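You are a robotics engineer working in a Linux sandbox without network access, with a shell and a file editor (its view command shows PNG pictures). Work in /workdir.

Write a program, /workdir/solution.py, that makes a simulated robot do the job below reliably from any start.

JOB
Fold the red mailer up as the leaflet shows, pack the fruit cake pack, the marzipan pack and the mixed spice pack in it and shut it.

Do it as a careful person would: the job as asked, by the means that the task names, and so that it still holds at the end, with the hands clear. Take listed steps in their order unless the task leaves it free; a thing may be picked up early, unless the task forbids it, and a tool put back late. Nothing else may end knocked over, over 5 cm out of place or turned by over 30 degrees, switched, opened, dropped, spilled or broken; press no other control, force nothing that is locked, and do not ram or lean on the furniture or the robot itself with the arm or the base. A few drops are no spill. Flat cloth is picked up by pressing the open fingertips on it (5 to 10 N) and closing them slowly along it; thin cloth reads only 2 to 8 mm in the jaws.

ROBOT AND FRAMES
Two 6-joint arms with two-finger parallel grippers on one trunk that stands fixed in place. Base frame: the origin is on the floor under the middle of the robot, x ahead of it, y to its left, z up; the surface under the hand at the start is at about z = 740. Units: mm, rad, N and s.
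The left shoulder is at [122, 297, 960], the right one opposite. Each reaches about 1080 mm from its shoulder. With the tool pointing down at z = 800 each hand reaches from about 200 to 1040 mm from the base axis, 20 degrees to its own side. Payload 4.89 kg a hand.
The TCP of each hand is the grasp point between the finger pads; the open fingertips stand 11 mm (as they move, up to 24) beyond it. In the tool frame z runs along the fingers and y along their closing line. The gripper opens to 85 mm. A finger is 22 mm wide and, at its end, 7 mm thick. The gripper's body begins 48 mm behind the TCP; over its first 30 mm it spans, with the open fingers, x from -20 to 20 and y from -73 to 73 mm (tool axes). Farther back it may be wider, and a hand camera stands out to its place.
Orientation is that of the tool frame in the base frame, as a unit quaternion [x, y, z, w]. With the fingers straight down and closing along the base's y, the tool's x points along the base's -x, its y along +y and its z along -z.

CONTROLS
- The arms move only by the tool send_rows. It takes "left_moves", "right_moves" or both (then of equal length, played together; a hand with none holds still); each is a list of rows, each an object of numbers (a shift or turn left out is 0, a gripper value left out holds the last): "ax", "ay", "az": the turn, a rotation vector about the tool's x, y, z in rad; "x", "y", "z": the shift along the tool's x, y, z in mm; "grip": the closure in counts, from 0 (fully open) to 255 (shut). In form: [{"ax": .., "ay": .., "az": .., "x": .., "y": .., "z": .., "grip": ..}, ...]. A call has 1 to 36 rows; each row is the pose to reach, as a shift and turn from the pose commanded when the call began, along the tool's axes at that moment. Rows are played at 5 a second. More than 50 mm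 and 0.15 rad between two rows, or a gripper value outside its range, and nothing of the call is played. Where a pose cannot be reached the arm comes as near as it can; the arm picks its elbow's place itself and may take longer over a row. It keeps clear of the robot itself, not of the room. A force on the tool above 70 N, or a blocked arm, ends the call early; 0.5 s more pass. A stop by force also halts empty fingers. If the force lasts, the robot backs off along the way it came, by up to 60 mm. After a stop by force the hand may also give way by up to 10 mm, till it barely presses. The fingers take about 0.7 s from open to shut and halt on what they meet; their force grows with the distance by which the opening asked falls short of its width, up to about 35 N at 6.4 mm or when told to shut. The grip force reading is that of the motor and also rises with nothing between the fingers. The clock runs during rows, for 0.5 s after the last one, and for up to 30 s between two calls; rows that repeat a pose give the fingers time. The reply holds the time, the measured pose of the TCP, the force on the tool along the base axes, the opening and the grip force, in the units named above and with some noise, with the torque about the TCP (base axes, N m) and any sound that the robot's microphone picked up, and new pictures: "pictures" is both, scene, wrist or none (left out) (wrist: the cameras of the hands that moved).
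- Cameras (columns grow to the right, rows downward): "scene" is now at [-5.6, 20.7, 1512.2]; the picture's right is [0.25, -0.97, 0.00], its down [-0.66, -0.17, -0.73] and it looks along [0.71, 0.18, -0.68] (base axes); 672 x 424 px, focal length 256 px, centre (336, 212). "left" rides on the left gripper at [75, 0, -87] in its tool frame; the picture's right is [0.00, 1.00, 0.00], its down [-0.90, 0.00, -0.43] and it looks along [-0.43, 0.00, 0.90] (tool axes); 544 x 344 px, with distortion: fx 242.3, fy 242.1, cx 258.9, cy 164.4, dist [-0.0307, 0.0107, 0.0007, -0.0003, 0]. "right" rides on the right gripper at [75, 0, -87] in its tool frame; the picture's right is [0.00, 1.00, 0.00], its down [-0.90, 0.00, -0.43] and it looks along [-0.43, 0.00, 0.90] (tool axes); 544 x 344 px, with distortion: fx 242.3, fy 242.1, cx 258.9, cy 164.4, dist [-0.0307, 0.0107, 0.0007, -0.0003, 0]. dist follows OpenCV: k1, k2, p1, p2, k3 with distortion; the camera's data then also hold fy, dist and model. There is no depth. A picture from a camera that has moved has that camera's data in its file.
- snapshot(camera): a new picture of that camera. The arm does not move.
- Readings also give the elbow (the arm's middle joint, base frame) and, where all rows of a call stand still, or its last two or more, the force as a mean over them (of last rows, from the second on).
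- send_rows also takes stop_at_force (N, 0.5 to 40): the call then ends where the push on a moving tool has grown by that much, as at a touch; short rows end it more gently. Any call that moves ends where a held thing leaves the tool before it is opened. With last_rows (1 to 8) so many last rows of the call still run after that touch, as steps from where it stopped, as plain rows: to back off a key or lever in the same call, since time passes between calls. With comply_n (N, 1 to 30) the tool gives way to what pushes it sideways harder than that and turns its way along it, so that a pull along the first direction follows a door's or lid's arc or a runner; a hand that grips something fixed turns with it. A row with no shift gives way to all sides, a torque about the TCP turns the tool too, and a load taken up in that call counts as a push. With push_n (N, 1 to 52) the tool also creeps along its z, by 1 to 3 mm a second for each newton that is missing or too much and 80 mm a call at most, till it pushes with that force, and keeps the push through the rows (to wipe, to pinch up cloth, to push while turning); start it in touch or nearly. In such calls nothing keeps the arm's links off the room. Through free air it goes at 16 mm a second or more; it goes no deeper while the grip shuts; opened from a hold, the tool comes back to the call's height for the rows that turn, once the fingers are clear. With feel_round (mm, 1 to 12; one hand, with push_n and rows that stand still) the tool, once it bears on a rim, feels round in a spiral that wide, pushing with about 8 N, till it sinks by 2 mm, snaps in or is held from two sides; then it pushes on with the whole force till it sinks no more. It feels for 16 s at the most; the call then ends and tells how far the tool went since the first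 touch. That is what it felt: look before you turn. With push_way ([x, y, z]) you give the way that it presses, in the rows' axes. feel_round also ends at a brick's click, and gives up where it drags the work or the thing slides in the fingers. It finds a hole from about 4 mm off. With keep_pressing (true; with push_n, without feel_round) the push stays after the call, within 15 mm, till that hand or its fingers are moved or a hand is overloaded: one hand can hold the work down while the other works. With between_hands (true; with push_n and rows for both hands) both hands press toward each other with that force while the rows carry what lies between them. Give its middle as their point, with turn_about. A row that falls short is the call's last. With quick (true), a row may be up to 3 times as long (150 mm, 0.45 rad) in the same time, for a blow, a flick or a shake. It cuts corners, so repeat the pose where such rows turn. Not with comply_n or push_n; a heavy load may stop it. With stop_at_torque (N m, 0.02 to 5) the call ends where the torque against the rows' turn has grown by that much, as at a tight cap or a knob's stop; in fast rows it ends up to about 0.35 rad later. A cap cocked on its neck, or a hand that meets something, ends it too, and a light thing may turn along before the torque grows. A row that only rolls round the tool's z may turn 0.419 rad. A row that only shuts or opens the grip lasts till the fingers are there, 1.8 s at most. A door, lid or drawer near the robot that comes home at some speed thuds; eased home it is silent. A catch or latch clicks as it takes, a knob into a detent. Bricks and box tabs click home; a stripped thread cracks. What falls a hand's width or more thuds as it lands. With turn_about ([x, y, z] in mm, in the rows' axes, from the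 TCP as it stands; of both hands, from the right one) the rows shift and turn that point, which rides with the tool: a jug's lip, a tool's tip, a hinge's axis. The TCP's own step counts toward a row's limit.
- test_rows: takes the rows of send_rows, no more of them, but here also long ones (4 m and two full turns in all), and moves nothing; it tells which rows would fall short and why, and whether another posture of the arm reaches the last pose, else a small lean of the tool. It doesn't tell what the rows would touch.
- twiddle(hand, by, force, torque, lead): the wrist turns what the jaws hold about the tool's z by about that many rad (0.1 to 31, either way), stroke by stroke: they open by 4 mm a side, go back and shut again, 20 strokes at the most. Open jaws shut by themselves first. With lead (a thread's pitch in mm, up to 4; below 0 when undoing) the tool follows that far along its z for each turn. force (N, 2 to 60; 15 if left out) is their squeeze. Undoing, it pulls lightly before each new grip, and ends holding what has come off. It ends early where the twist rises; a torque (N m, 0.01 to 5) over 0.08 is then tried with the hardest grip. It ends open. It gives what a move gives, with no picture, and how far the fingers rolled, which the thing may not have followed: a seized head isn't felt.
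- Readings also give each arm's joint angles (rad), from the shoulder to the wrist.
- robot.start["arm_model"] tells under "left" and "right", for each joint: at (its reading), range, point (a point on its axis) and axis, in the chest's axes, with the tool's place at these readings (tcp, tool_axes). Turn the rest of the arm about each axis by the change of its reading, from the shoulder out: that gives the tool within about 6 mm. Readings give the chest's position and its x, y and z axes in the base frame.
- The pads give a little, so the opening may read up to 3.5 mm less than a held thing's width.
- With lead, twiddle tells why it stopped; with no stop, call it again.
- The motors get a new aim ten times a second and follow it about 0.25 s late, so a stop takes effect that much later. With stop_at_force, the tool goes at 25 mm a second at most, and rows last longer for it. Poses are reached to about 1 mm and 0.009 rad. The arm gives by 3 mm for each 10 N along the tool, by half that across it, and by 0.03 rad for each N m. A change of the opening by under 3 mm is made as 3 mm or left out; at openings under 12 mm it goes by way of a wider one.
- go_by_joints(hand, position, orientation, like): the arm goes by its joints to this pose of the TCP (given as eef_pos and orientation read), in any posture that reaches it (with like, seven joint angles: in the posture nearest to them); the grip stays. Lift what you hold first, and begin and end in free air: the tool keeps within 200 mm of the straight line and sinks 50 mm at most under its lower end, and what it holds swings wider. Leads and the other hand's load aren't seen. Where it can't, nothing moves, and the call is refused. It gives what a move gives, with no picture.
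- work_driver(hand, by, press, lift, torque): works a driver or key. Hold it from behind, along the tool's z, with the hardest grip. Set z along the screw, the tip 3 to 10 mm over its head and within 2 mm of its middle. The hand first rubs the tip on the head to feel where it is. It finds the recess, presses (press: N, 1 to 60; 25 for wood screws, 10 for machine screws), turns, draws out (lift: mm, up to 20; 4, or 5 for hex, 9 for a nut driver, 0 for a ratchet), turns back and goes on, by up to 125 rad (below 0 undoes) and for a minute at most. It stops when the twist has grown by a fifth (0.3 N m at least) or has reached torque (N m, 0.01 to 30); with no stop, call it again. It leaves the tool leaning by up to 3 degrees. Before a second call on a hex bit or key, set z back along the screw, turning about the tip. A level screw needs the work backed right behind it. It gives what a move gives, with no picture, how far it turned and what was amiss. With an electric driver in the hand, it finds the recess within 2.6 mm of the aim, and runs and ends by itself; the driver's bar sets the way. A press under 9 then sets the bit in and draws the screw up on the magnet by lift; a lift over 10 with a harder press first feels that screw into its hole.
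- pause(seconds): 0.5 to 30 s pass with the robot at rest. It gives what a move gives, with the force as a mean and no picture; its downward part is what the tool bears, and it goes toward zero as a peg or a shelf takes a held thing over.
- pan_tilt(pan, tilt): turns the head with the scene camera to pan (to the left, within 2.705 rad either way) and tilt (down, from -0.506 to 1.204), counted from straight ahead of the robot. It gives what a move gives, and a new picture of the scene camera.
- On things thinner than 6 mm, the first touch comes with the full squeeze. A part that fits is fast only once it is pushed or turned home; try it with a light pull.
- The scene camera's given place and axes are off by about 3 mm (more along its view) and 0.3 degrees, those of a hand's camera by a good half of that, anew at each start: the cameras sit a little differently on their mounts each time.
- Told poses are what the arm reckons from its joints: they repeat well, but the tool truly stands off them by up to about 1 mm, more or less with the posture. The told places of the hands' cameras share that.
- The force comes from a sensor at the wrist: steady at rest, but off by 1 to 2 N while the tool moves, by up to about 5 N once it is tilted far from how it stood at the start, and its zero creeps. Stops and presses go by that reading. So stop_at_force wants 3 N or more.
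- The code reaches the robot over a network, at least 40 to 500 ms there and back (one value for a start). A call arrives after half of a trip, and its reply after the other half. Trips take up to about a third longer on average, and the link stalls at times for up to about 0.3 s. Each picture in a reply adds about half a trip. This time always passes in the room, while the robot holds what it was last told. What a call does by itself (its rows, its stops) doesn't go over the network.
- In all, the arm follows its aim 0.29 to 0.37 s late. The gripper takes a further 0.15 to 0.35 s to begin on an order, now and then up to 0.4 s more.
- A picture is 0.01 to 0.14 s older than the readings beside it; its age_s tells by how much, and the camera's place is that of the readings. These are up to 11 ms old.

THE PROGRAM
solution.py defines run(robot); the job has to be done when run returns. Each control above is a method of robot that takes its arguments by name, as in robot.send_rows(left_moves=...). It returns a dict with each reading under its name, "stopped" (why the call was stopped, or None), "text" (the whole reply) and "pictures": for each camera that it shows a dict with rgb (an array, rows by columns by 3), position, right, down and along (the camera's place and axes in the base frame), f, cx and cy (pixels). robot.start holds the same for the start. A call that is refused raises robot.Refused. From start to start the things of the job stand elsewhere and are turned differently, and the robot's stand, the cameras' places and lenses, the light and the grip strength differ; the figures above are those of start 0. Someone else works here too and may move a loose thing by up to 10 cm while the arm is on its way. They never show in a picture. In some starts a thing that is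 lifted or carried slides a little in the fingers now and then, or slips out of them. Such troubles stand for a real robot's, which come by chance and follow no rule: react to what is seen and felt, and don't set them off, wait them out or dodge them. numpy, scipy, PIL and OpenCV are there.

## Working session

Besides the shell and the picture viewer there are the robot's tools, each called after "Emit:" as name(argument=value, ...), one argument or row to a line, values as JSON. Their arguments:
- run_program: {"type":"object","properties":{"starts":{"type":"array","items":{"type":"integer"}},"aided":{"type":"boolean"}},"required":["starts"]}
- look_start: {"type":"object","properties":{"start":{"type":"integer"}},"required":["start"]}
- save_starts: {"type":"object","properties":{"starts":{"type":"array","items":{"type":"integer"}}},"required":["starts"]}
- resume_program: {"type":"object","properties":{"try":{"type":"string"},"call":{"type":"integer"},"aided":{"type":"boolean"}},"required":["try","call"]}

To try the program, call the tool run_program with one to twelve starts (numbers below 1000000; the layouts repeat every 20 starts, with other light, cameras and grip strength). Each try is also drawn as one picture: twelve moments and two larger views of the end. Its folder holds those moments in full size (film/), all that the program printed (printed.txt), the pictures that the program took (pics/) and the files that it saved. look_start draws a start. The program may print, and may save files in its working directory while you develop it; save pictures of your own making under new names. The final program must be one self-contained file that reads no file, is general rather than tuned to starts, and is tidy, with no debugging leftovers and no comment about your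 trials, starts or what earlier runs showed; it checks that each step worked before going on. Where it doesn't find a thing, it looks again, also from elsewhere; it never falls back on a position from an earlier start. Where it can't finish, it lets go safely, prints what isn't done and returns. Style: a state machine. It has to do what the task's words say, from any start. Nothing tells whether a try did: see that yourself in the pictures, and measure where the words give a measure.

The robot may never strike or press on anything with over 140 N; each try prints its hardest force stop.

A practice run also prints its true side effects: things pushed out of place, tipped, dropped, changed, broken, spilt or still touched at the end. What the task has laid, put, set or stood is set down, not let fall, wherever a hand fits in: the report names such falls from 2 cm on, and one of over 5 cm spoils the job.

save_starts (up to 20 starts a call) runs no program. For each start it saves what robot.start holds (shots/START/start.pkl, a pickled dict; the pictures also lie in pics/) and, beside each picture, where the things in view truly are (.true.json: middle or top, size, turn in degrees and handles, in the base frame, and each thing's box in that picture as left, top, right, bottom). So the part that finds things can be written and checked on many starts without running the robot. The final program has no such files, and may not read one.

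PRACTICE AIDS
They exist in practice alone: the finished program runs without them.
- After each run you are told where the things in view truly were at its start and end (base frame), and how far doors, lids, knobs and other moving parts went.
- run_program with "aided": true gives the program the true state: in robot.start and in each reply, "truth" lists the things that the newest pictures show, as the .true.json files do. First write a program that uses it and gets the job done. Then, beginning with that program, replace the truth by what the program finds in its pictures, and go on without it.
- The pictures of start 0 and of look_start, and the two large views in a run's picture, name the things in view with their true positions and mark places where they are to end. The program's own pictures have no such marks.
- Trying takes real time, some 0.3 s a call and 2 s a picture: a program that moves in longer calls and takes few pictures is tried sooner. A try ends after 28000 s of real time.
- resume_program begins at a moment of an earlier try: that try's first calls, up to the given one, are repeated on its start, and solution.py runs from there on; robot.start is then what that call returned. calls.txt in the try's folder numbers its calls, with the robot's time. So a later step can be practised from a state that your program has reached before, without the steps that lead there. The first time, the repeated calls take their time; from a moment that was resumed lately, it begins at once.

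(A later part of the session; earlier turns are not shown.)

Emit:
run_program(
  starts=[20,23,25,27,28,29,31,32,33,35],
  aided=true,
)

```text
start 20: the program ran to its end; ended at 975 s after 324 calls; force stops 0; side effects: none; picture: runs/054_start20/film.png
truly, at the start (base frame, mm): red mailer middle [795.0, 277.0, 741.0], turned -21.0 degrees; fruit cake pack middle [1062.0, 586.0, 755.0], turned -169.0 degrees; red mailer inside top [796.0, 281.0, 743.0], turned -21.0 degrees; marzipan pack middle [595.0, 86.0, 749.0], turned -151.0 degrees; mixed spice pack middle [807.0, 27.0, 750.0], turned -136.0 degrees; red mailer left inner wall middle [620.0, 344.0, 741.0], turned to -0.0 degrees (shut 90.0, open 0.0); red mailer left wall top middle [650.0, 332.0, 741.0], turned to -0.0 degrees (shut 90.0, open 0.0); red mailer left back ear middle [717.0, 400.0, 741.0], turned to 0.0 degrees (shut 90.0, open 0.0); red mailer left outer wall middle [680.0, 321.0, 741.0], turned to -0.0 degrees (shut 90.0, open 0.0); red mailer left lid wing middle [760.0, 478.0, 741.0], turned to 0.0 degrees (shut 90.0, open 0.0); red mailer left front ear middle [655.0, 237.0, 741.0], turned to -0.0 degrees (shut 90.0, open 0.0); red mailer back wall middle [826.0, 360.0, 741.0], turned to -0.0 degrees (shut 90.0, open 0.0); red mailer lid middle [857.0, 440.0, 741.0], turned to -0.0 degrees (shut 90.0, open 0.0); red mailer front wall middle [763.0, 195.0, 741.0], turned to 0.0 degrees (shut 90.0, open 0.0)
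truly, at the end (base frame, mm): red mailer left wall top middle [641.0, 268.0, 799.0], turned to 91.0 degrees (shut 90.0, open 0.0); red mailer right wall top middle [675.0, 91.0, 800.0], turned to 90.2 degrees (shut 90.0, open 0.0); red mailer left outer wall middle [640.0, 271.0, 771.0], turned to 89.5 degrees (shut 90.0, open 0.0); red mailer left lid wing middle [643.0, 260.0, 776.0], turned to 89.0 degrees (shut 90.0, open 0.0); red mailer left inner wall middle [642.0, 264.0, 771.0], turned to 88.3 degrees (shut 90.0, open 0.0); red mailer right outer wall middle [675.0, 88.0, 771.0], turned to 89.5 degrees (shut 90.0, open 0.0); red mailer right lid wing middle [674.0, 99.0, 776.0], turned to 89.3 degrees (shut 90.0, open 0.0); red mailer right inner wall middle [674.0, 95.0, 771.0], turned to 89.1 degrees (shut 90.0, open 0.0); red mailer lid middle [659.0, 180.0, 797.0], turned to 91.5 degrees (shut 90.0, open 0.0); red mailer back wall middle [715.0, 190.0, 771.0], turned to 90.9 degrees (shut 90.0, open 0.0); red mailer front wall middle [600.0, 168.0, 770.0], turned to 89.4 degrees (shut 90.0, open 0.0); mailer leaflet middle [1065.0, -24.0, 873.0], turned -137.0 degrees
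truly, parts that move: red mailer left inner wall turns from 90 (shut) to 0 (open) degrees: -0 at the start, -0.4 to 129.2 on the way, 88.3 at the end; red mailer left wall top turns from 90 (shut) to 0 (open) degrees: -0 at the start, -0.7 to 93.8 on the way, 91 at the end; red mailer left back ear turns from 90 (shut) to 0 (open) degrees: 0 at the start, -12.5 to 160.6 on the way, 89.5 at the end; red mailer left outer wall turns from 90 (shut) to 0 (open) degrees: -0 at the start, -0.1 to 97.1 on the way, 89.5 at the end; red mailer left lid wing turns from 90 (shut) to 0 (open) degrees: 0 at the start, -0.4 to 153.8 on the way, 89 at the end; red mailer left front ear turns from 90 (shut) to 0 (open) degrees: -0 at the start, -30 to 162.3 on the way, 89.5 at the end; red mailer back wall turns from 90 (shut) to 0 (open) degrees: -0 at the start, -0 to 140.8 on the way, 90.9 at the end; red mailer lid turns from 90 (shut) to 0 (open) degrees: -0 at the start, -53 to 91.5 on the way, 91.5 at the end
The mailer is folded, packed and shut.
calls 324 time 974.9

start 23: the program ran to its end; ended at 997 s after 324 calls; force stops 0; side effects: none; picture: runs/054_start23/film.png
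truly, at the start (base frame, mm): red mailer middle [741.0, 312.0, 741.0], turned -70.0 degrees; fruit cake pack middle [850.0, 771.0, 755.0], turned -26.0 degrees; red mailer inside top [745.0, 313.0, 743.0], turned -70.0 degrees; marzipan pack middle [705.0, -71.0, 749.0], turned -158.0 degrees; mixed spice pack middle [764.0, 38.0, 750.0], turned -70.0 degrees; red mailer right front ear middle [699.0, 173.0, 741.0], turned to -0.0 degrees (shut 90.0, open 0.0); red mailer left inner wall middle [678.0, 487.0, 741.0], turned to 0.0 degrees (shut 90.0, open 0.0); red mailer left wall top middle [688.0, 457.0, 741.0], turned to 0.0 degrees (shut 90.0, open 0.0); red mailer left front ear middle [620.0, 391.0, 741.0], turned to -0.0 degrees (shut 90.0, open 0.0); red mailer left outer wall middle [699.0, 427.0, 741.0], turned to -0.0 degrees (shut 90.0, open 0.0); red mailer right inner wall middle [805.0, 136.0, 741.0], turned to 0.0 degrees (shut 90.0, open 0.0); red mailer right wall top middle [794.0, 166.0, 741.0], turned to 0.0 degrees (shut 90.0, open 0.0); red mailer front wall middle [659.0, 282.0, 741.0], turned to 0.0 degrees (shut 90.0, open 0.0); red mailer right outer wall middle [783.0, 197.0, 741.0], turned to -0.0 degrees (shut 90.0, open 0.0); red mailer left back ear middle [783.0, 450.0, 741.0], turned to 0.0 degrees (shut 90.0, open 0.0)
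truly, at the end (base frame, mm): red mailer left wall top middle [681.0, 220.0, 799.0], turned to 91.3 degrees (shut 90.0, open 0.0); red mailer right wall top middle [716.0, 43.0, 800.0], turned to 88.0 degrees (shut 90.0, open 0.0); red mailer left outer wall middle [681.0, 224.0, 771.0], turned to 89.5 degrees (shut 90.0, open 0.0); red mailer left lid wing middle [683.0, 212.0, 776.0], turned to 90.5 degrees (shut 90.0, open 0.0); red mailer left inner wall middle [682.0, 217.0, 771.0], turned to 88.0 degrees (shut 90.0, open 0.0); red mailer right outer wall middle [716.0, 40.0, 771.0], turned to 89.5 degrees (shut 90.0, open 0.0); red mailer right lid wing middle [714.0, 51.0, 776.0], turned to 89.0 degrees (shut 90.0, open 0.0); red mailer right inner wall middle [715.0, 47.0, 771.0], turned to 91.3 degrees (shut 90.0, open 0.0); red mailer lid middle [699.0, 132.0, 797.0], turned to 91.5 degrees (shut 90.0, open 0.0); red mailer back wall middle [756.0, 143.0, 771.0], turned to 90.8 degrees (shut 90.0, open 0.0); red mailer front wall middle [640.0, 120.0, 770.0], turned to 89.4 degrees (shut 90.0, open 0.0)
truly, parts that move: red mailer right front ear turns from 90 (shut) to 0 (open) degrees: -0 at the start, -45.1 to 153.6 on the way, 89.5 at the end; red mailer left inner wall turns from 90 (shut) to 0 (open) degrees: 0 at the start, 0 to 131.8 on the way, 88 at the end; red mailer left wall top turns from 90 (shut) to 0 (open) degrees: 0 at the start, 0 to 93.2 on the way, 91.3 at the end; red mailer left front ear turns from 90 (shut) to 0 (open) degrees: -0 at the start, -45.1 to 161.8 on the way, 89.5 at the end; red mailer left outer wall turns from 90 (shut) to 0 (open) degrees: -0 at the start, -0 to 98.5 on the way, 89.5 at the end; red mailer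 right inner wall turns from 90 (shut) to 0 (open) degrees: 0 at the start, 0 to 130.4 on the way, 91.3 at the end; red mailer right wall top turns from 90 (shut) to 0 (open) degrees: 0 at the start, 0 to 89.9 on the way, 88 at the end; red mailer front wall turns from 90 (shut) to 0 (open) degrees: 0 at the start, 0 to 151.2 on the way, 89.4 at the end
Setback in packing: stopped in row 11 (right hand): the held thing left the tool; the commanded pose is now the measured one
Setback in packing: stopped in row 3 (left hand): the held thing left the tool; the commanded pose is now the measured one
The mailer is folded, packed and shut.
calls 324 time 996.8

start 25: the program ran to its end; ended at 971 s after 303 calls; force stops 0; side effects: none; picture: runs/054_start25/film.png
truly, at the start (base frame, mm): red mailer middle [778.0, 294.0, 741.0], turned -119.0 degrees; fruit cake pack middle [725.0, 669.0, 755.0], turned -52.0 degrees; red mailer inside top [782.0, 292.0, 743.0], turned -119.0 degrees; marzipan pack middle [819.0, 70.0, 749.0], turned 72.0 degrees; mixed spice pack middle [782.0, -7.0, 750.0], turned 173.0 degrees; red mailer front wall middle [702.0, 337.0, 741.0], turned to 0.0 degrees (shut 90.0, open 0.0); red mailer left front ear middle [759.0, 438.0, 741.0], turned to -0.0 degrees (shut 90.0, open 0.0); red mailer right front ear middle [646.0, 235.0, 741.0], turned to -0.0 degrees (shut 90.0, open 0.0); red mailer right inner wall middle [688.0, 131.0, 741.0], turned to 0.0 degrees (shut 90.0, open 0.0); red mailer left outer wall middle [838.0, 401.0, 741.0], turned to -0.0 degrees (shut 90.0, open 0.0); red mailer left wall top middle [854.0, 429.0, 741.0], turned to 0.0 degrees (shut 90.0, open 0.0); red mailer right wall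 top middle [703.0, 159.0, 741.0], turned to 0.0 degrees (shut 90.0, open 0.0); red mailer left inner wall middle [869.0, 457.0, 741.0], turned to 0.0 degrees (shut 90.0, open 0.0); red mailer right outer wall middle [719.0, 187.0, 741.0], turned to -0.0 degrees (shut 90.0, open 0.0); red mailer right back ear middle [798.0, 151.0, 741.0], turned to 0.0 degrees (shut 90.0, open 0.0); red mailer right lid wing middle [882.0, 118.0, 741.0], turned to 0.0 degrees (shut 90.0, open 0.0)
truly, at the end (base frame, mm): red mailer left wall top middle [719.0, 217.0, 799.0], turned to 92.5 degrees (shut 90.0, open 0.0); red mailer right wall top middle [754.0, 40.0, 799.0], turned to 92.7 degrees (shut 90.0, open 0.0); red mailer left outer wall middle [719.0, 220.0, 771.0], turned to 89.5 degrees (shut 90.0, open 0.0); red mailer left lid wing middle [721.0, 209.0, 776.0], turned to 90.3 degrees (shut 90.0, open 0.0); red mailer right outer wall middle [755.0, 37.0, 771.0], turned to 89.5 degrees (shut 90.0, open 0.0); red mailer right lid wing middle [753.0, 48.0, 776.0], turned to 88.9 degrees (shut 90.0, open 0.0); red mailer left inner wall middle [720.0, 213.0, 771.0], turned to 86.7 degrees (shut 90.0, open 0.0); red mailer right inner wall middle [753.0, 44.0, 771.0], turned to 86.6 degrees (shut 90.0, open 0.0); red mailer lid middle [737.0, 129.0, 797.0], turned to 91.5 degrees (shut 90.0, open 0.0); red mailer back wall middle [794.0, 140.0, 771.0], turned to 90.9 degrees (shut 90.0, open 0.0); red mailer front wall middle [678.0, 117.0, 770.0], turned to 89.4 degrees (shut 90.0, open 0.0)
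truly, parts that move: red mailer front wall turns from 90 (shut) to 0 (open) degrees: 0 at the start, 0 to 147.8 on the way, 89.4 at the end; red mailer left front ear turns from 90 (shut) to 0 (open) degrees: -0 at the start, -31.4 to 164.4 on the way, 89.5 at the end; red mailer right front ear turns from 90 (shut) to 0 (open) degrees: -0 at the start, -31.4 to 157.7 on the way, 89.5 at the end; red mailer right inner wall turns from 90 (shut) to 0 (open) degrees: 0 at the start, 0 to 131.4 on the way, 86.6 at the end; red mailer left outer wall turns from 90 (shut) to 0 (open) degrees: -0 at the start, -0.1 to 96.9 on the way, 89.5 at the end; red mailer left wall top turns from 90 (shut) to 0 (open) degrees: 0 at the start, 0 to 94.3 on the way, 92.5 at the end; red mailer right wall top turns from 90 (shut) to 0 (open) degrees: 0 at the start, 0 to 94.7 on the way, 92.7 at the end; red mailer left inner wall turns from 90 (shut) to 0 (open) degrees: 0 at the start, 0 to 131.2 on the way, 86.7 at the end
Setback in making room round the mailer: the mixed spice pack is not in the fingers
The mailer is folded, packed and shut.
calls 303 time 970.2

start 27: the program ran to its end; ended at 917 s after 309 calls; force stops 1, the hardest at 70 N; side effects: none; picture: runs/054_start27/film.png
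truly, at the start (base frame, mm): red mailer middle [723.0, 275.0, 741.0], turned -156.0 degrees; fruit cake pack middle [933.0, 521.0, 755.0], turned 163.0 degrees; red mailer inside top [725.0, 272.0, 743.0], turned -156.0 degrees; marzipan pack middle [487.0, 111.0, 749.0], turned 3.0 degrees; mixed spice pack middle [635.0, -28.0, 750.0], turned -24.0 degrees; red mailer right front ear middle [582.0, 307.0, 741.0], turned to -0.0 degrees (shut 90.0, open 0.0); red mailer right lid wing middle [701.0, 73.0, 741.0], turned to 0.0 degrees (shut 90.0, open 0.0); red mailer front wall middle [687.0, 355.0, 741.0], turned to 0.0 degrees (shut 90.0, open 0.0); red mailer right wall top middle [582.0, 212.0, 741.0], turned to 0.0 degrees (shut 90.0, open 0.0); red mailer right outer wall middle [611.0, 225.0, 741.0], turned to -0.0 degrees (shut 90.0, open 0.0); red mailer right inner wall middle [553.0, 199.0, 741.0], turned to 0.0 degrees (shut 90.0, open 0.0); red mailer tuck flap middle [828.0, 41.0, 741.0], turned to -0.0 degrees (shut 90.0, open 0.0); red mailer right back ear middle [653.0, 149.0, 741.0], turned to 0.0 degrees (shut 90.0, open 0.0); red mailer lid middle [795.0, 116.0, 741.0], turned to -0.0 degrees (shut 90.0, open 0.0); red mailer left front ear middle [794.0, 402.0, 741.0], turned to -0.0 degrees (shut 90.0, open 0.0); red mailer back wall middle [759.0, 195.0, 741.0], turned to -0.0 degrees (shut 90.0, open 0.0)
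truly, at the end (base frame, mm): red mailer left wall top middle [635.0, 264.0, 799.0], turned to 91.0 degrees (shut 90.0, open 0.0); red mailer right wall top middle [670.0, 87.0, 800.0], turned to 90.2 degrees (shut 90.0, open 0.0); red mailer left outer wall middle [634.0, 267.0, 771.0], turned to 89.5 degrees (shut 90.0, open 0.0); red mailer left lid wing middle [637.0, 256.0, 776.0], turned to 89.9 degrees (shut 90.0, open 0.0); red mailer right outer wall middle [670.0, 83.0, 771.0], turned to 89.5 degrees (shut 90.0, open 0.0); red mailer left inner wall middle [635.0, 260.0, 771.0], turned to 88.3 degrees (shut 90.0, open 0.0); red mailer right lid wing middle [669.0, 95.0, 776.0], turned to 89.2 degrees (shut 90.0, open 0.0); red mailer right inner wall middle [669.0, 90.0, 771.0], turned to 89.1 degrees (shut 90.0, open 0.0); red mailer lid middle [653.0, 175.0, 797.0], turned to 91.5 degrees (shut 90.0, open 0.0); red mailer back wall middle [710.0, 187.0, 771.0], turned to 90.8 degrees (shut 90.0, open 0.0); red mailer front wall middle [594.0, 164.0, 770.0], turned to 89.3 degrees (shut 90.0, open 0.0); mailer leaflet middle [1073.0, -10.0, 873.0], turned -133.0 degrees
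truly, parts that move: red mailer right front ear turns from 90 (shut) to 0 (open) degrees: -0 at the start, -35.8 to 157.8 on the way, 89.5 at the end; red mailer right lid wing turns from 90 (shut) to 0 (open) degrees: 0 at the start, 0 to 154.1 on the way, 89.2 at the end; red mailer front wall turns from 90 (shut) to 0 (open) degrees: 0 at the start, 0 to 148.9 on the way, 89.3 at the end; red mailer right wall top turns from 90 (shut) to 0 (open) degrees: 0 at the start, -0.1 to 92.2 on the way, 90.2 at the end; red mailer right outer wall turns from 90 (shut) to 0 (open) degrees: -0 at the start, -0.1 to 96.8 on the way, 89.5 at the end; red mailer right inner wall turns from 90 (shut) to 0 (open) degrees: 0 at the start, -0.1 to 132 on the way, 89.1 at the end; red mailer tuck flap turns from 90 (shut) to 0 (open) degrees: -0 at the start, -0 to 109.5 on the way, 88 at the end; red mailer right back ear turns from 90 (shut) to 0 (open) degrees: 0 at the start, -12.8 to 158.1 on the way, 89.5 at the end
Setback in folding the front wall: stopped in row 5 (right hand): the force on the tool passed its limit at 70 N (the readings are from after the stop); the commanded pose is now the measured one
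The mailer is folded, packed and shut.
calls 309 time 916.5

start 28: the program ran to its end; ended at 1005 s after 326 calls; force stops 0; side effects: none; picture: runs/054_start28/film.png
truly, at the start (base frame, mm): red mailer middle [872.0, 251.0, 741.0], turned 30.0 degrees; fruit cake pack middle [963.0, 487.0, 755.0], turned 11.0 degrees; red mailer inside top [870.0, 254.0, 743.0], turned 30.0 degrees; marzipan pack middle [649.0, 47.0, 749.0], turned 157.0 degrees; mixed spice pack middle [765.0, 13.0, 750.0], turned 22.0 degrees; red mailer tuck flap middle [744.0, 474.0, 741.0], turned to -0.0 degrees (shut 90.0, open 0.0); red mailer left lid wing middle [695.0, 352.0, 741.0], turned to 0.0 degrees (shut 90.0, open 0.0); red mailer lid middle [785.0, 402.0, 741.0], turned to -0.0 degrees (shut 90.0, open 0.0); red mailer left inner wall middle [710.0, 158.0, 741.0], turned to 0.0 degrees (shut 90.0, open 0.0); red mailer left back ear middle [728.0, 268.0, 741.0], turned to 0.0 degrees (shut 90.0, open 0.0); red mailer left wall top middle [738.0, 174.0, 741.0], turned to 0.0 degrees (shut 90.0, open 0.0); red mailer left front ear middle [815.0, 118.0, 741.0], turned to -0.0 degrees (shut 90.0, open 0.0); red mailer back wall middle [828.0, 327.0, 741.0], turned to -0.0 degrees (shut 90.0, open 0.0); red mailer left outer wall middle [766.0, 190.0, 741.0], turned to -0.0 degrees (shut 90.0, open 0.0); red mailer right lid wing middle [874.0, 454.0, 741.0], turned to 0.0 degrees (shut 90.0, open 0.0)
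truly, at the end (base frame, mm): red mailer left wall top middle [628.0, 271.0, 800.0], turned to 86.6 degrees (shut 90.0, open 0.0); red mailer right wall top middle [665.0, 94.0, 800.0], turned to 89.9 degrees (shut 90.0, open 0.0); red mailer left outer wall middle [628.0, 274.0, 771.0], turned to 89.5 degrees (shut 90.0, open 0.0); red mailer left lid wing middle [630.0, 263.0, 776.0], turned to 89.2 degrees (shut 90.0, open 0.0); red mailer left inner wall middle [629.0, 267.0, 771.0], turned to 92.7 degrees (shut 90.0, open 0.0); red mailer right outer wall middle [665.0, 91.0, 771.0], turned to 89.5 degrees (shut 90.0, open 0.0); red mailer right lid wing middle [663.0, 102.0, 776.0], turned to 89.5 degrees (shut 90.0, open 0.0); red mailer right inner wall middle [664.0, 98.0, 771.0], turned to 89.4 degrees (shut 90.0, open 0.0); red mailer lid middle [647.0, 183.0, 797.0], turned to 91.5 degrees (shut 90.0, open 0.0); red mailer back wall middle [704.0, 195.0, 771.0], turned to 90.9 degrees (shut 90.0, open 0.0); red mailer front wall middle [588.0, 171.0, 770.0], turned to 89.4 degrees (shut 90.0, open 0.0)
truly, parts that move: red mailer tuck flap turns from 90 (shut) to 0 (open) degrees: -0 at the start, -0 to 109.5 on the way, 88.1 at the end; red mailer left lid wing turns from 90 (shut) to 0 (open) degrees: 0 at the start, 0 to 153.4 on the way, 89.2 at the end; red mailer lid turns from 90 (shut) to 0 (open) degrees: -0 at the start, -53.6 to 91.5 on the way, 91.5 at the end; red mailer left inner wall turns from 90 (shut) to 0 (open) degrees: 0 at the start, -0.6 to 130 on the way, 92.7 at the end; red mailer left back ear turns from 90 (shut) to 0 (open) degrees: 0 at the start, -10.8 to 162.6 on the way, 89.5 at the end; red mailer left wall top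 turns from 90 (shut) to 0 (open) degrees: 0 at the start, -0.3 to 88.8 on the way, 86.6 at the end; red mailer left front ear turns from 90 (shut) to 0 (open) degrees: -0 at the start, -37.3 to 163 on the way, 89.5 at the end; red mailer back wall turns from 90 (shut) to 0 (open) degrees: -0 at the start, -0 to 139.9 on the way, 90.9 at the end
The mailer is folded, packed and shut.
calls 326 time 1004.9

start 29: the program ran to its end; ended at 937 s after 298 calls; force stops 0; side effects: none; picture: runs/054_start29/film.png
truly, at the start (base frame, mm): red mailer middle [774.0, 333.0, 741.0], turned 180.0 degrees; fruit cake pack middle [796.0, 608.0, 755.0], turned 11.0 degrees; red mailer inside top [774.0, 329.0, 743.0], turned 180.0 degrees; marzipan pack middle [631.0, 66.0, 749.0], turned 81.0 degrees; mixed spice pack middle [733.0, 4.0, 750.0], turned 159.0 degrees; red mailer right front ear middle [658.0, 420.0, 741.0], turned to -0.0 degrees (shut 90.0, open 0.0); red mailer right inner wall middle [587.0, 333.0, 741.0], turned to -0.0 degrees (shut 90.0, open 0.0); red mailer right wall top middle [619.0, 333.0, 741.0], turned to -0.0 degrees (shut 90.0, open 0.0); red mailer right outer wall middle [651.0, 333.0, 741.0], turned to -0.0 degrees (shut 90.0, open 0.0); red mailer front wall middle [774.0, 420.0, 741.0], turned to 0.0 degrees (shut 90.0, open 0.0); red mailer right lid wing middle [669.0, 157.0, 741.0], turned to 0.0 degrees (shut 90.0, open 0.0); red mailer right back ear middle [657.0, 246.0, 741.0], turned to 0.0 degrees (shut 90.0, open 0.0); red mailer tuck flap middle [772.0, 75.0, 741.0], turned to -0.0 degrees (shut 90.0, open 0.0); red mailer lid middle [773.0, 158.0, 741.0], turned to -0.0 degrees (shut 90.0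, open 0.0); red mailer back wall middle [773.0, 244.0, 741.0], turned to -0.0 degrees (shut 90.0, open 0.0); red mailer left front ear middle [890.0, 419.0, 741.0], turned to -0.0 degrees (shut 90.0, open 0.0)
truly, at the end (base frame, mm): red mailer left wall top middle [660.0, 226.0, 799.0], turned to 92.0 degrees (shut 90.0, open 0.0); red mailer right wall top middle [695.0, 49.0, 799.0], turned to 90.8 degrees (shut 90.0, open 0.0); red mailer left outer wall middle [659.0, 229.0, 771.0], turned to 89.5 degrees (shut 90.0, open 0.0); red mailer left lid wing middle [662.0, 218.0, 776.0], turned to 89.3 degrees (shut 90.0, open 0.0); red mailer left inner wall middle [661.0, 222.0, 771.0], turned to 87.3 degrees (shut 90.0, open 0.0); red mailer right outer wall middle [696.0, 46.0, 771.0], turned to 89.5 degrees (shut 90.0, open 0.0); red mailer right lid wing middle [694.0, 57.0, 776.0], turned to 89.2 degrees (shut 90.0, open 0.0); red mailer right inner wall middle [694.0, 53.0, 771.0], turned to 88.5 degrees (shut 90.0, open 0.0); red mailer lid middle [678.0, 138.0, 797.0], turned to 91.4 degrees (shut 90.0, open 0.0); red mailer back wall middle [735.0, 149.0, 771.0], turned to 90.9 degrees (shut 90.0, open 0.0); red mailer front wall middle [619.0, 126.0, 770.0], turned to 89.3 degrees (shut 90.0, open 0.0)
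truly, parts that move: red mailer right front ear turns from 90 (shut) to 0 (open) degrees: -0 at the start, -50.7 to 155.6 on the way, 89.5 at the end; red mailer right inner wall turns from 90 (shut) to 0 (open) degrees: -0 at the start, -0 to 131.2 on the way, 88.5 at the end; red mailer right wall top turns from 90 (shut) to 0 (open) degrees: -0 at the start, -0 to 93.5 on the way, 90.8 at the end; red mailer right outer wall turns from 90 (shut) to 0 (open) degrees: -0 at the start, -0.1 to 96.4 on the way, 89.5 at the end; red mailer front wall turns from 90 (shut) to 0 (open) degrees: 0 at the start, 0 to 152.7 on the way, 89.3 at the end; red mailer right lid wing turns from 90 (shut) to 0 (open) degrees: 0 at the start, 0 to 153.2 on the way, 89.2 at the end; red mailer right back ear turns from 90 (shut) to 0 (open) degrees: 0 at the start, -10.5 to 157.6 on the way, 89.5 at the end; red mailer tuck flap turns from 90 (shut) to 0 (open) degrees: -0 at the start, -0 to 113.6 on the way, 88.1 at the end
The mailer is folded, packed and shut.
calls 298 time 936.5

start 31: the program ran to its end; ended at 1089 s after 343 calls; force stops 0; side effects: none; picture: runs/054_start31/film.png
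truly, at the start (base frame, mm): red mailer middle [900.0, 211.0, 741.0], turned 79.0 degrees; fruit cake pack middle [949.0, 473.0, 755.0], turned 109.0 degrees; red mailer inside top [896.0, 212.0, 743.0], turned 79.0 degrees; marzipan pack middle [659.0, 7.0, 749.0], turned -54.0 degrees; mixed spice pack middle [506.0, -68.0, 750.0], turned 105.0 degrees; red mailer right lid wing middle [747.0, 346.0, 741.0], turned to 0.0 degrees (shut 90.0, open 0.0); red mailer tuck flap middle [648.0, 260.0, 741.0], turned to -0.0 degrees (shut 90.0, open 0.0); red mailer lid middle [729.0, 245.0, 741.0], turned to -0.0 degrees (shut 90.0, open 0.0); red mailer right back ear middle [837.0, 342.0, 741.0], turned to 0.0 degrees (shut 90.0, open 0.0); red mailer left lid wing middle [708.0, 143.0, 741.0], turned to 0.0 degrees (shut 90.0, open 0.0); red mailer back wall middle [813.0, 228.0, 741.0], turned to -0.0 degrees (shut 90.0, open 0.0); red mailer left back ear middle [793.0, 114.0, 741.0], turned to 0.0 degrees (shut 90.0, open 0.0); red mailer left inner wall middle [864.0, 28.0, 741.0], turned to 0.0 degrees (shut 90.0, open 0.0); red mailer right wall top middle [930.0, 363.0, 741.0], turned to 0.0 degrees (shut 90.0, open 0.0); red mailer right outer wall middle [923.0, 331.0, 741.0], turned to 0.0 degrees (shut 90.0, open 0.0); red mailer right inner wall middle [936.0, 394.0, 741.0], turned to 0.0 degrees (shut 90.0, open 0.0)
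truly, at the end (base frame, mm): red mailer left wall top middle [638.0, 262.0, 799.0], turned to 92.1 degrees (shut 90.0, open 0.0); red mailer right wall top middle [674.0, 85.0, 799.0], turned to 92.6 degrees (shut 90.0, open 0.0); red mailer left outer wall middle [637.0, 265.0, 771.0], turned to 89.5 degrees (shut 90.0, open 0.0); red mailer left lid wing middle [640.0, 254.0, 776.0], turned to 88.9 degrees (shut 90.0, open 0.0); red mailer left inner wall middle [639.0, 258.0, 771.0], turned to 87.2 degrees (shut 90.0, open 0.0); red mailer right outer wall middle [674.0, 82.0, 771.0], turned to 89.5 degrees (shut 90.0, open 0.0); red mailer right lid wing middle [672.0, 93.0, 776.0], turned to 89.0 degrees (shut 90.0, open 0.0); red mailer right inner wall middle [673.0, 89.0, 771.0], turned to 86.7 degrees (shut 90.0, open 0.0); red mailer lid middle [656.0, 173.0, 797.0], turned to 91.5 degrees (shut 90.0, open 0.0); red mailer back wall middle [713.0, 185.0, 771.0], turned to 90.9 degrees (shut 90.0, open 0.0); red mailer front wall middle [598.0, 161.0, 770.0], turned to 89.6 degrees (shut 90.0, open 0.0)
truly, parts that move: red mailer right lid wing turns from 90 (shut) to 0 (open) degrees: 0 at the start, 0 to 153 on the way, 89 at the end; red mailer tuck flap turns from 90 (shut) to 0 (open) degrees: -0 at the start, -0 to 113.2 on the way, 88.1 at the end; red mailer lid turns from 90 (shut) to 0 (open) degrees: -0 at the start, -53.4 to 91.5 on the way, 91.5 at the end; red mailer right back ear turns from 90 (shut) to 0 (open) degrees: 0 at the start, -11.9 to 158.7 on the way, 89.5 at the end; red mailer left lid wing turns from 90 (shut) to 0 (open) degrees: 0 at the start, 0 to 153.1 on the way, 88.9 at the end; red mailer back wall turns from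 90 (shut) to 0 (open) degrees: -0 at the start, -0 to 140.5 on the way, 90.9 at the end; red mailer left back ear turns from 90 (shut) to 0 (open) degrees: 0 at the start, -11.9 to 161.8 on the way, 89.5 at the end; red mailer left inner wall turns from 90 (shut) to 0 (open) degrees: 0 at the start, -0.5 to 130.7 on the way, 87.2 at the end
Setback in packing: the marzipan pack is not in the fingers
The mailer is folded, packed and shut.
calls 343 time 1088.3

start 32: the program ran to its end; ended at 1003 s after 309 calls; force stops 0; side effects: none; picture: runs/054_start32/film.png
truly, at the start (base frame, mm): red mailer middle [774.0, 317.0, 741.0], turned -96.0 degrees; fruit cake pack middle [832.0, 610.0, 755.0], turned -155.0 degrees; red mailer inside top [778.0, 316.0, 743.0], turned -96.0 degrees; marzipan pack middle [702.0, -6.0, 749.0], turned 88.0 degrees; mixed spice pack middle [840.0, -66.0, 750.0], turned 47.0 degrees; red mailer left front ear middle [700.0, 441.0, 741.0], turned to -0.0 degrees (shut 90.0, open 0.0); red mailer front wall middle [687.0, 326.0, 741.0], turned to 0.0 degrees (shut 90.0, open 0.0); red mailer right inner wall middle [755.0, 131.0, 741.0], turned to 0.0 degrees (shut 90.0, open 0.0); red mailer right front ear middle [676.0, 210.0, 741.0], turned to -0.0 degrees (shut 90.0, open 0.0); red mailer left outer wall middle [787.0, 439.0, 741.0], turned to -0.0 degrees (shut 90.0, open 0.0); red mailer right wall top middle [758.0, 163.0, 741.0], turned to 0.0 degrees (shut 90.0, open 0.0); red mailer left wall top middle [790.0, 471.0, 741.0], turned to 0.0 degrees (shut 90.0, open 0.0); red mailer left inner wall middle [793.0, 502.0, 741.0], turned to 0.0 degrees (shut 90.0, open 0.0); red mailer right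 outer wall middle [762.0, 195.0, 741.0], turned to -0.0 degrees (shut 90.0, open 0.0)
truly, at the end (base frame, mm): red mailer left wall top middle [660.0, 232.0, 799.0], turned to 90.9 degrees (shut 90.0, open 0.0); red mailer right wall top middle [696.0, 56.0, 799.0], turned to 92.3 degrees (shut 90.0, open 0.0); red mailer left outer wall middle [660.0, 236.0, 771.0], turned to 89.5 degrees (shut 90.0, open 0.0); red mailer left lid wing middle [662.0, 225.0, 776.0], turned to 88.9 degrees (shut 90.0, open 0.0); red mailer left inner wall middle [661.0, 229.0, 771.0], turned to 88.4 degrees (shut 90.0, open 0.0); red mailer right outer wall middle [697.0, 52.0, 771.0], turned to 89.5 degrees (shut 90.0, open 0.0); red mailer right lid wing middle [695.0, 64.0, 776.0], turned to 90.1 degrees (shut 90.0, open 0.0); red mailer right inner wall middle [695.0, 59.0, 771.0], turned to 87.0 degrees (shut 90.0, open 0.0); red mailer lid middle [679.0, 144.0, 797.0], turned to 91.5 degrees (shut 90.0, open 0.0); red mailer back wall middle [736.0, 156.0, 771.0], turned to 90.8 degrees (shut 90.0, open 0.0); red mailer front wall middle [620.0, 132.0, 770.0], turned to 89.4 degrees (shut 90.0, open 0.0)
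truly, parts that move: red mailer left front ear turns from 90 (shut) to 0 (open) degrees: -0 at the start, -0.2 to 161.8 on the way, 89.5 at the end; red mailer front wall turns from 90 (shut) to 0 (open) degrees: 0 at the start, 0 to 132.2 on the way, 89.4 at the end; red mailer right inner wall turns from 90 (shut) to 0 (open) degrees: 0 at the start, 0 to 133.3 on the way, 87 at the end; red mailer right front ear turns from 90 (shut) to 0 (open) degrees: -0 at the start, -0.2 to 160.2 on the way, 89.5 at the end; red mailer left outer wall turns from 90 (shut) to 0 (open) degrees: -0 at the start, -0 to 95.6 on the way, 89.5 at the end; red mailer right wall top turns from 90 (shut) to 0 (open) degrees: 0 at the start, -0.1 to 94.4 on the way, 92.3 at the end; red mailer left wall top turns from 90 (shut) to 0 (open) degrees: 0 at the start, 0 to 92.8 on the way, 90.9 at the end; red mailer left inner wall turns from 90 (shut) to 0 (open) degrees: 0 at the start, 0 to 130 on the way, 88.4 at the end
The mailer is folded, packed and shut.
calls 309 time 1002.6

start 33: the program ran to its end; ended at 967 s after 312 calls; force stops 0; side effects: none; picture: runs/054_start33/film.png
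truly, at the start (base frame, mm): red mailer middle [792.0, 306.0, 741.0], turned -159.0 degrees; fruit cake pack middle [1033.0, 548.0, 755.0], turned 62.0 degrees; red mailer inside top [793.0, 303.0, 743.0], turned -159.0 degrees; marzipan pack middle [560.0, 98.0, 749.0], turned 39.0 degrees; mixed spice pack middle [696.0, 11.0, 750.0], turned -68.0 degrees; red mailer right front ear middle [652.0, 345.0, 741.0], turned to -0.0 degrees (shut 90.0, open 0.0); red mailer right inner wall middle [618.0, 239.0, 741.0], turned to 0.0 degrees (shut 90.0, open 0.0); red mailer right wall top middle [647.0, 251.0, 741.0], turned to 0.0 degrees (shut 90.0, open 0.0); red mailer right outer wall middle [677.0, 262.0, 741.0], turned to -0.0 degrees (shut 90.0, open 0.0); red mailer front wall middle [760.0, 388.0, 741.0], turned to 0.0 degrees (shut 90.0, open 0.0); red mailer right lid wing middle [758.0, 105.0, 741.0], turned to 0.0 degrees (shut 90.0, open 0.0); red mailer right back ear middle [715.0, 184.0, 741.0], turned to 0.0 degrees (shut 90.0, open 0.0); red mailer left front ear middle [869.0, 429.0, 741.0], turned to -0.0 degrees (shut 90.0, open 0.0); red mailer back wall middle [823.0, 224.0, 741.0], turned to -0.0 degrees (shut 90.0, open 0.0)
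truly, at the end (base frame, mm): red mailer left wall top middle [606.0, 302.0, 799.0], turned to 91.7 degrees (shut 90.0, open 0.0); red mailer right wall top middle [641.0, 125.0, 800.0], turned to 88.7 degrees (shut 90.0, open 0.0); red mailer left outer wall middle [606.0, 305.0, 771.0], turned to 89.5 degrees (shut 90.0, open 0.0); red mailer left lid wing middle [608.0, 294.0, 776.0], turned to 88.9 degrees (shut 90.0, open 0.0); red mailer right outer wall middle [641.0, 121.0, 771.0], turned to 89.5 degrees (shut 90.0, open 0.0); red mailer left inner wall middle [607.0, 298.0, 771.0], turned to 87.6 degrees (shut 90.0, open 0.0); red mailer right lid wing middle [639.0, 133.0, 776.0], turned to 90.3 degrees (shut 90.0, open 0.0); red mailer right inner wall middle [640.0, 128.0, 771.0], turned to 90.6 degrees (shut 90.0, open 0.0); red mailer lid middle [624.0, 213.0, 797.0], turned to 91.5 degrees (shut 90.0, open 0.0); red mailer front wall middle [565.0, 202.0, 770.0], turned to 89.5 degrees (shut 90.0, open 0.0); red mailer back wall middle [681.0, 224.0, 771.0], turned to 90.8 degrees (shut 90.0, open 0.0)
truly, parts that move: red mailer right front ear turns from 90 (shut) to 0 (open) degrees: -0 at the start, -36.8 to 157.3 on the way, 89.5 at the end; red mailer right inner wall turns from 90 (shut) to 0 (open) degrees: 0 at the start, 0 to 133.2 on the way, 90.6 at the end; red mailer right wall top turns from 90 (shut) to 0 (open) degrees: 0 at the start, 0 to 90.6 on the way, 88.7 at the end; red mailer right outer wall turns from 90 (shut) to 0 (open) degrees: -0 at the start, -0.1 to 97.2 on the way, 89.5 at the end; red mailer front wall turns from 90 (shut) to 0 (open) degrees: 0 at the start, 0 to 149.1 on the way, 89.5 at the end; red mailer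 right lid wing turns from 90 (shut) to 0 (open) degrees: 0 at the start, 0 to 155.5 on the way, 90.3 at the end; red mailer right back ear turns from 90 (shut) to 0 (open) degrees: 0 at the start, -13.2 to 157.1 on the way, 89.5 at the end; red mailer left front ear turns from 90 (shut) to 0 (open) degrees: -0 at the start, -36.8 to 161.8 on the way, 89.5 at the end
The mailer is folded, packed and shut.
calls 312 time 966.5

start 35: the program ran to its end; ended at 963 s after 308 calls; force stops 0; side effects: none; picture: runs/054_start35/film.png
truly, at the start (base frame, mm): red mailer middle [785.0, 315.0, 741.0], turned -105.0 degrees; fruit cake pack middle [1023.0, 483.0, 755.0], turned -63.0 degrees; red mailer inside top [789.0, 314.0, 743.0], turned -105.0 degrees; marzipan pack middle [548.0, 98.0, 749.0], turned -162.0 degrees; mixed spice pack middle [572.0, -119.0, 750.0], turned 132.0 degrees; red mailer right inner wall middle [738.0, 134.0, 741.0], turned to 0.0 degrees (shut 90.0, open 0.0); red mailer front wall middle [700.0, 337.0, 741.0], turned to 0.0 degrees (shut 90.0, open 0.0); red mailer right wall top middle [746.0, 165.0, 741.0], turned to 0.0 degrees (shut 90.0, open 0.0); red mailer right front ear middle [672.0, 224.0, 741.0], turned to -0.0 degrees (shut 90.0, open 0.0); red mailer left front ear middle [730.0, 449.0, 741.0], turned to -0.0 degrees (shut 90.0, open 0.0); red mailer right outer wall middle [754.0, 196.0, 741.0], turned to -0.0 degrees (shut 90.0, open 0.0); red mailer right back ear middle [839.0, 181.0, 741.0], turned to 0.0 degrees (shut 90.0, open 0.0); red mailer left outer wall middle [816.0, 433.0, 741.0], turned to -0.0 degrees (shut 90.0, open 0.0); red mailer left wall top middle [824.0, 465.0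, 741.0], turned to 0.0 degrees (shut 90.0, open 0.0)
truly, at the end (base frame, mm): red mailer left wall top middle [642.0, 262.0, 799.0], turned to 92.4 degrees (shut 90.0, open 0.0); red mailer right wall top middle [676.0, 85.0, 800.0], turned to 89.4 degrees (shut 90.0, open 0.0); red mailer left outer wall middle [641.0, 266.0, 771.0], turned to 89.5 degrees (shut 90.0, open 0.0); red mailer left lid wing middle [644.0, 255.0, 776.0], turned to 88.9 degrees (shut 90.0, open 0.0); red mailer right outer wall middle [676.0, 82.0, 771.0], turned to 89.5 degrees (shut 90.0, open 0.0); red mailer right lid wing middle [674.0, 93.0, 776.0], turned to 89.2 degrees (shut 90.0, open 0.0); red mailer left inner wall middle [643.0, 259.0, 771.0], turned to 86.9 degrees (shut 90.0, open 0.0); red mailer right inner wall middle [675.0, 89.0, 771.0], turned to 89.9 degrees (shut 90.0, open 0.0); red mailer lid middle [659.0, 174.0, 797.0], turned to 91.5 degrees (shut 90.0, open 0.0); red mailer front wall middle [600.0, 163.0, 770.0], turned to 89.3 degrees (shut 90.0, open 0.0); red mailer back wall middle [716.0, 185.0, 771.0], turned to 90.8 degrees (shut 90.0, open 0.0); mailer leaflet middle [1092.0, -10.0, 873.0], turned -135.0 degrees
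truly, parts that move: red mailer right inner wall turns from 90 (shut) to 0 (open) degrees: 0 at the start, 0 to 132.6 on the way, 89.9 at the end; red mailer front wall turns from 90 (shut) to 0 (open) degrees: 0 at the start, 0 to 151 on the way, 89.3 at the end; red mailer right wall top turns from 90 (shut) to 0 (open) degrees: 0 at the start, 0 to 91.6 on the way, 89.4 at the end; red mailer right front ear turns from 90 (shut) to 0 (open) degrees: -0 at the start, -44.7 to 157.9 on the way, 89.5 at the end; red mailer left front ear turns from 90 (shut) to 0 (open) degrees: -0 at the start, -44.7 to 162.5 on the way, 89.5 at the end; red mailer right outer wall turns from 90 (shut) to 0 (open) degrees: -0 at the start, -0.1 to 96 on the way, 89.5 at the end; red mailer right back ear turns from 90 (shut) to 0 (open) degrees: 0 at the start, -14.5 to 157.5 on the way, 89.5 at the end; red mailer left outer wall turns from 90 (shut) to 0 (open) degrees: -0 at the start, -0.1 to 97.3 on the way, 89.5 at the end
The mailer is folded, packed and shut.
calls 308 time 962.8
```

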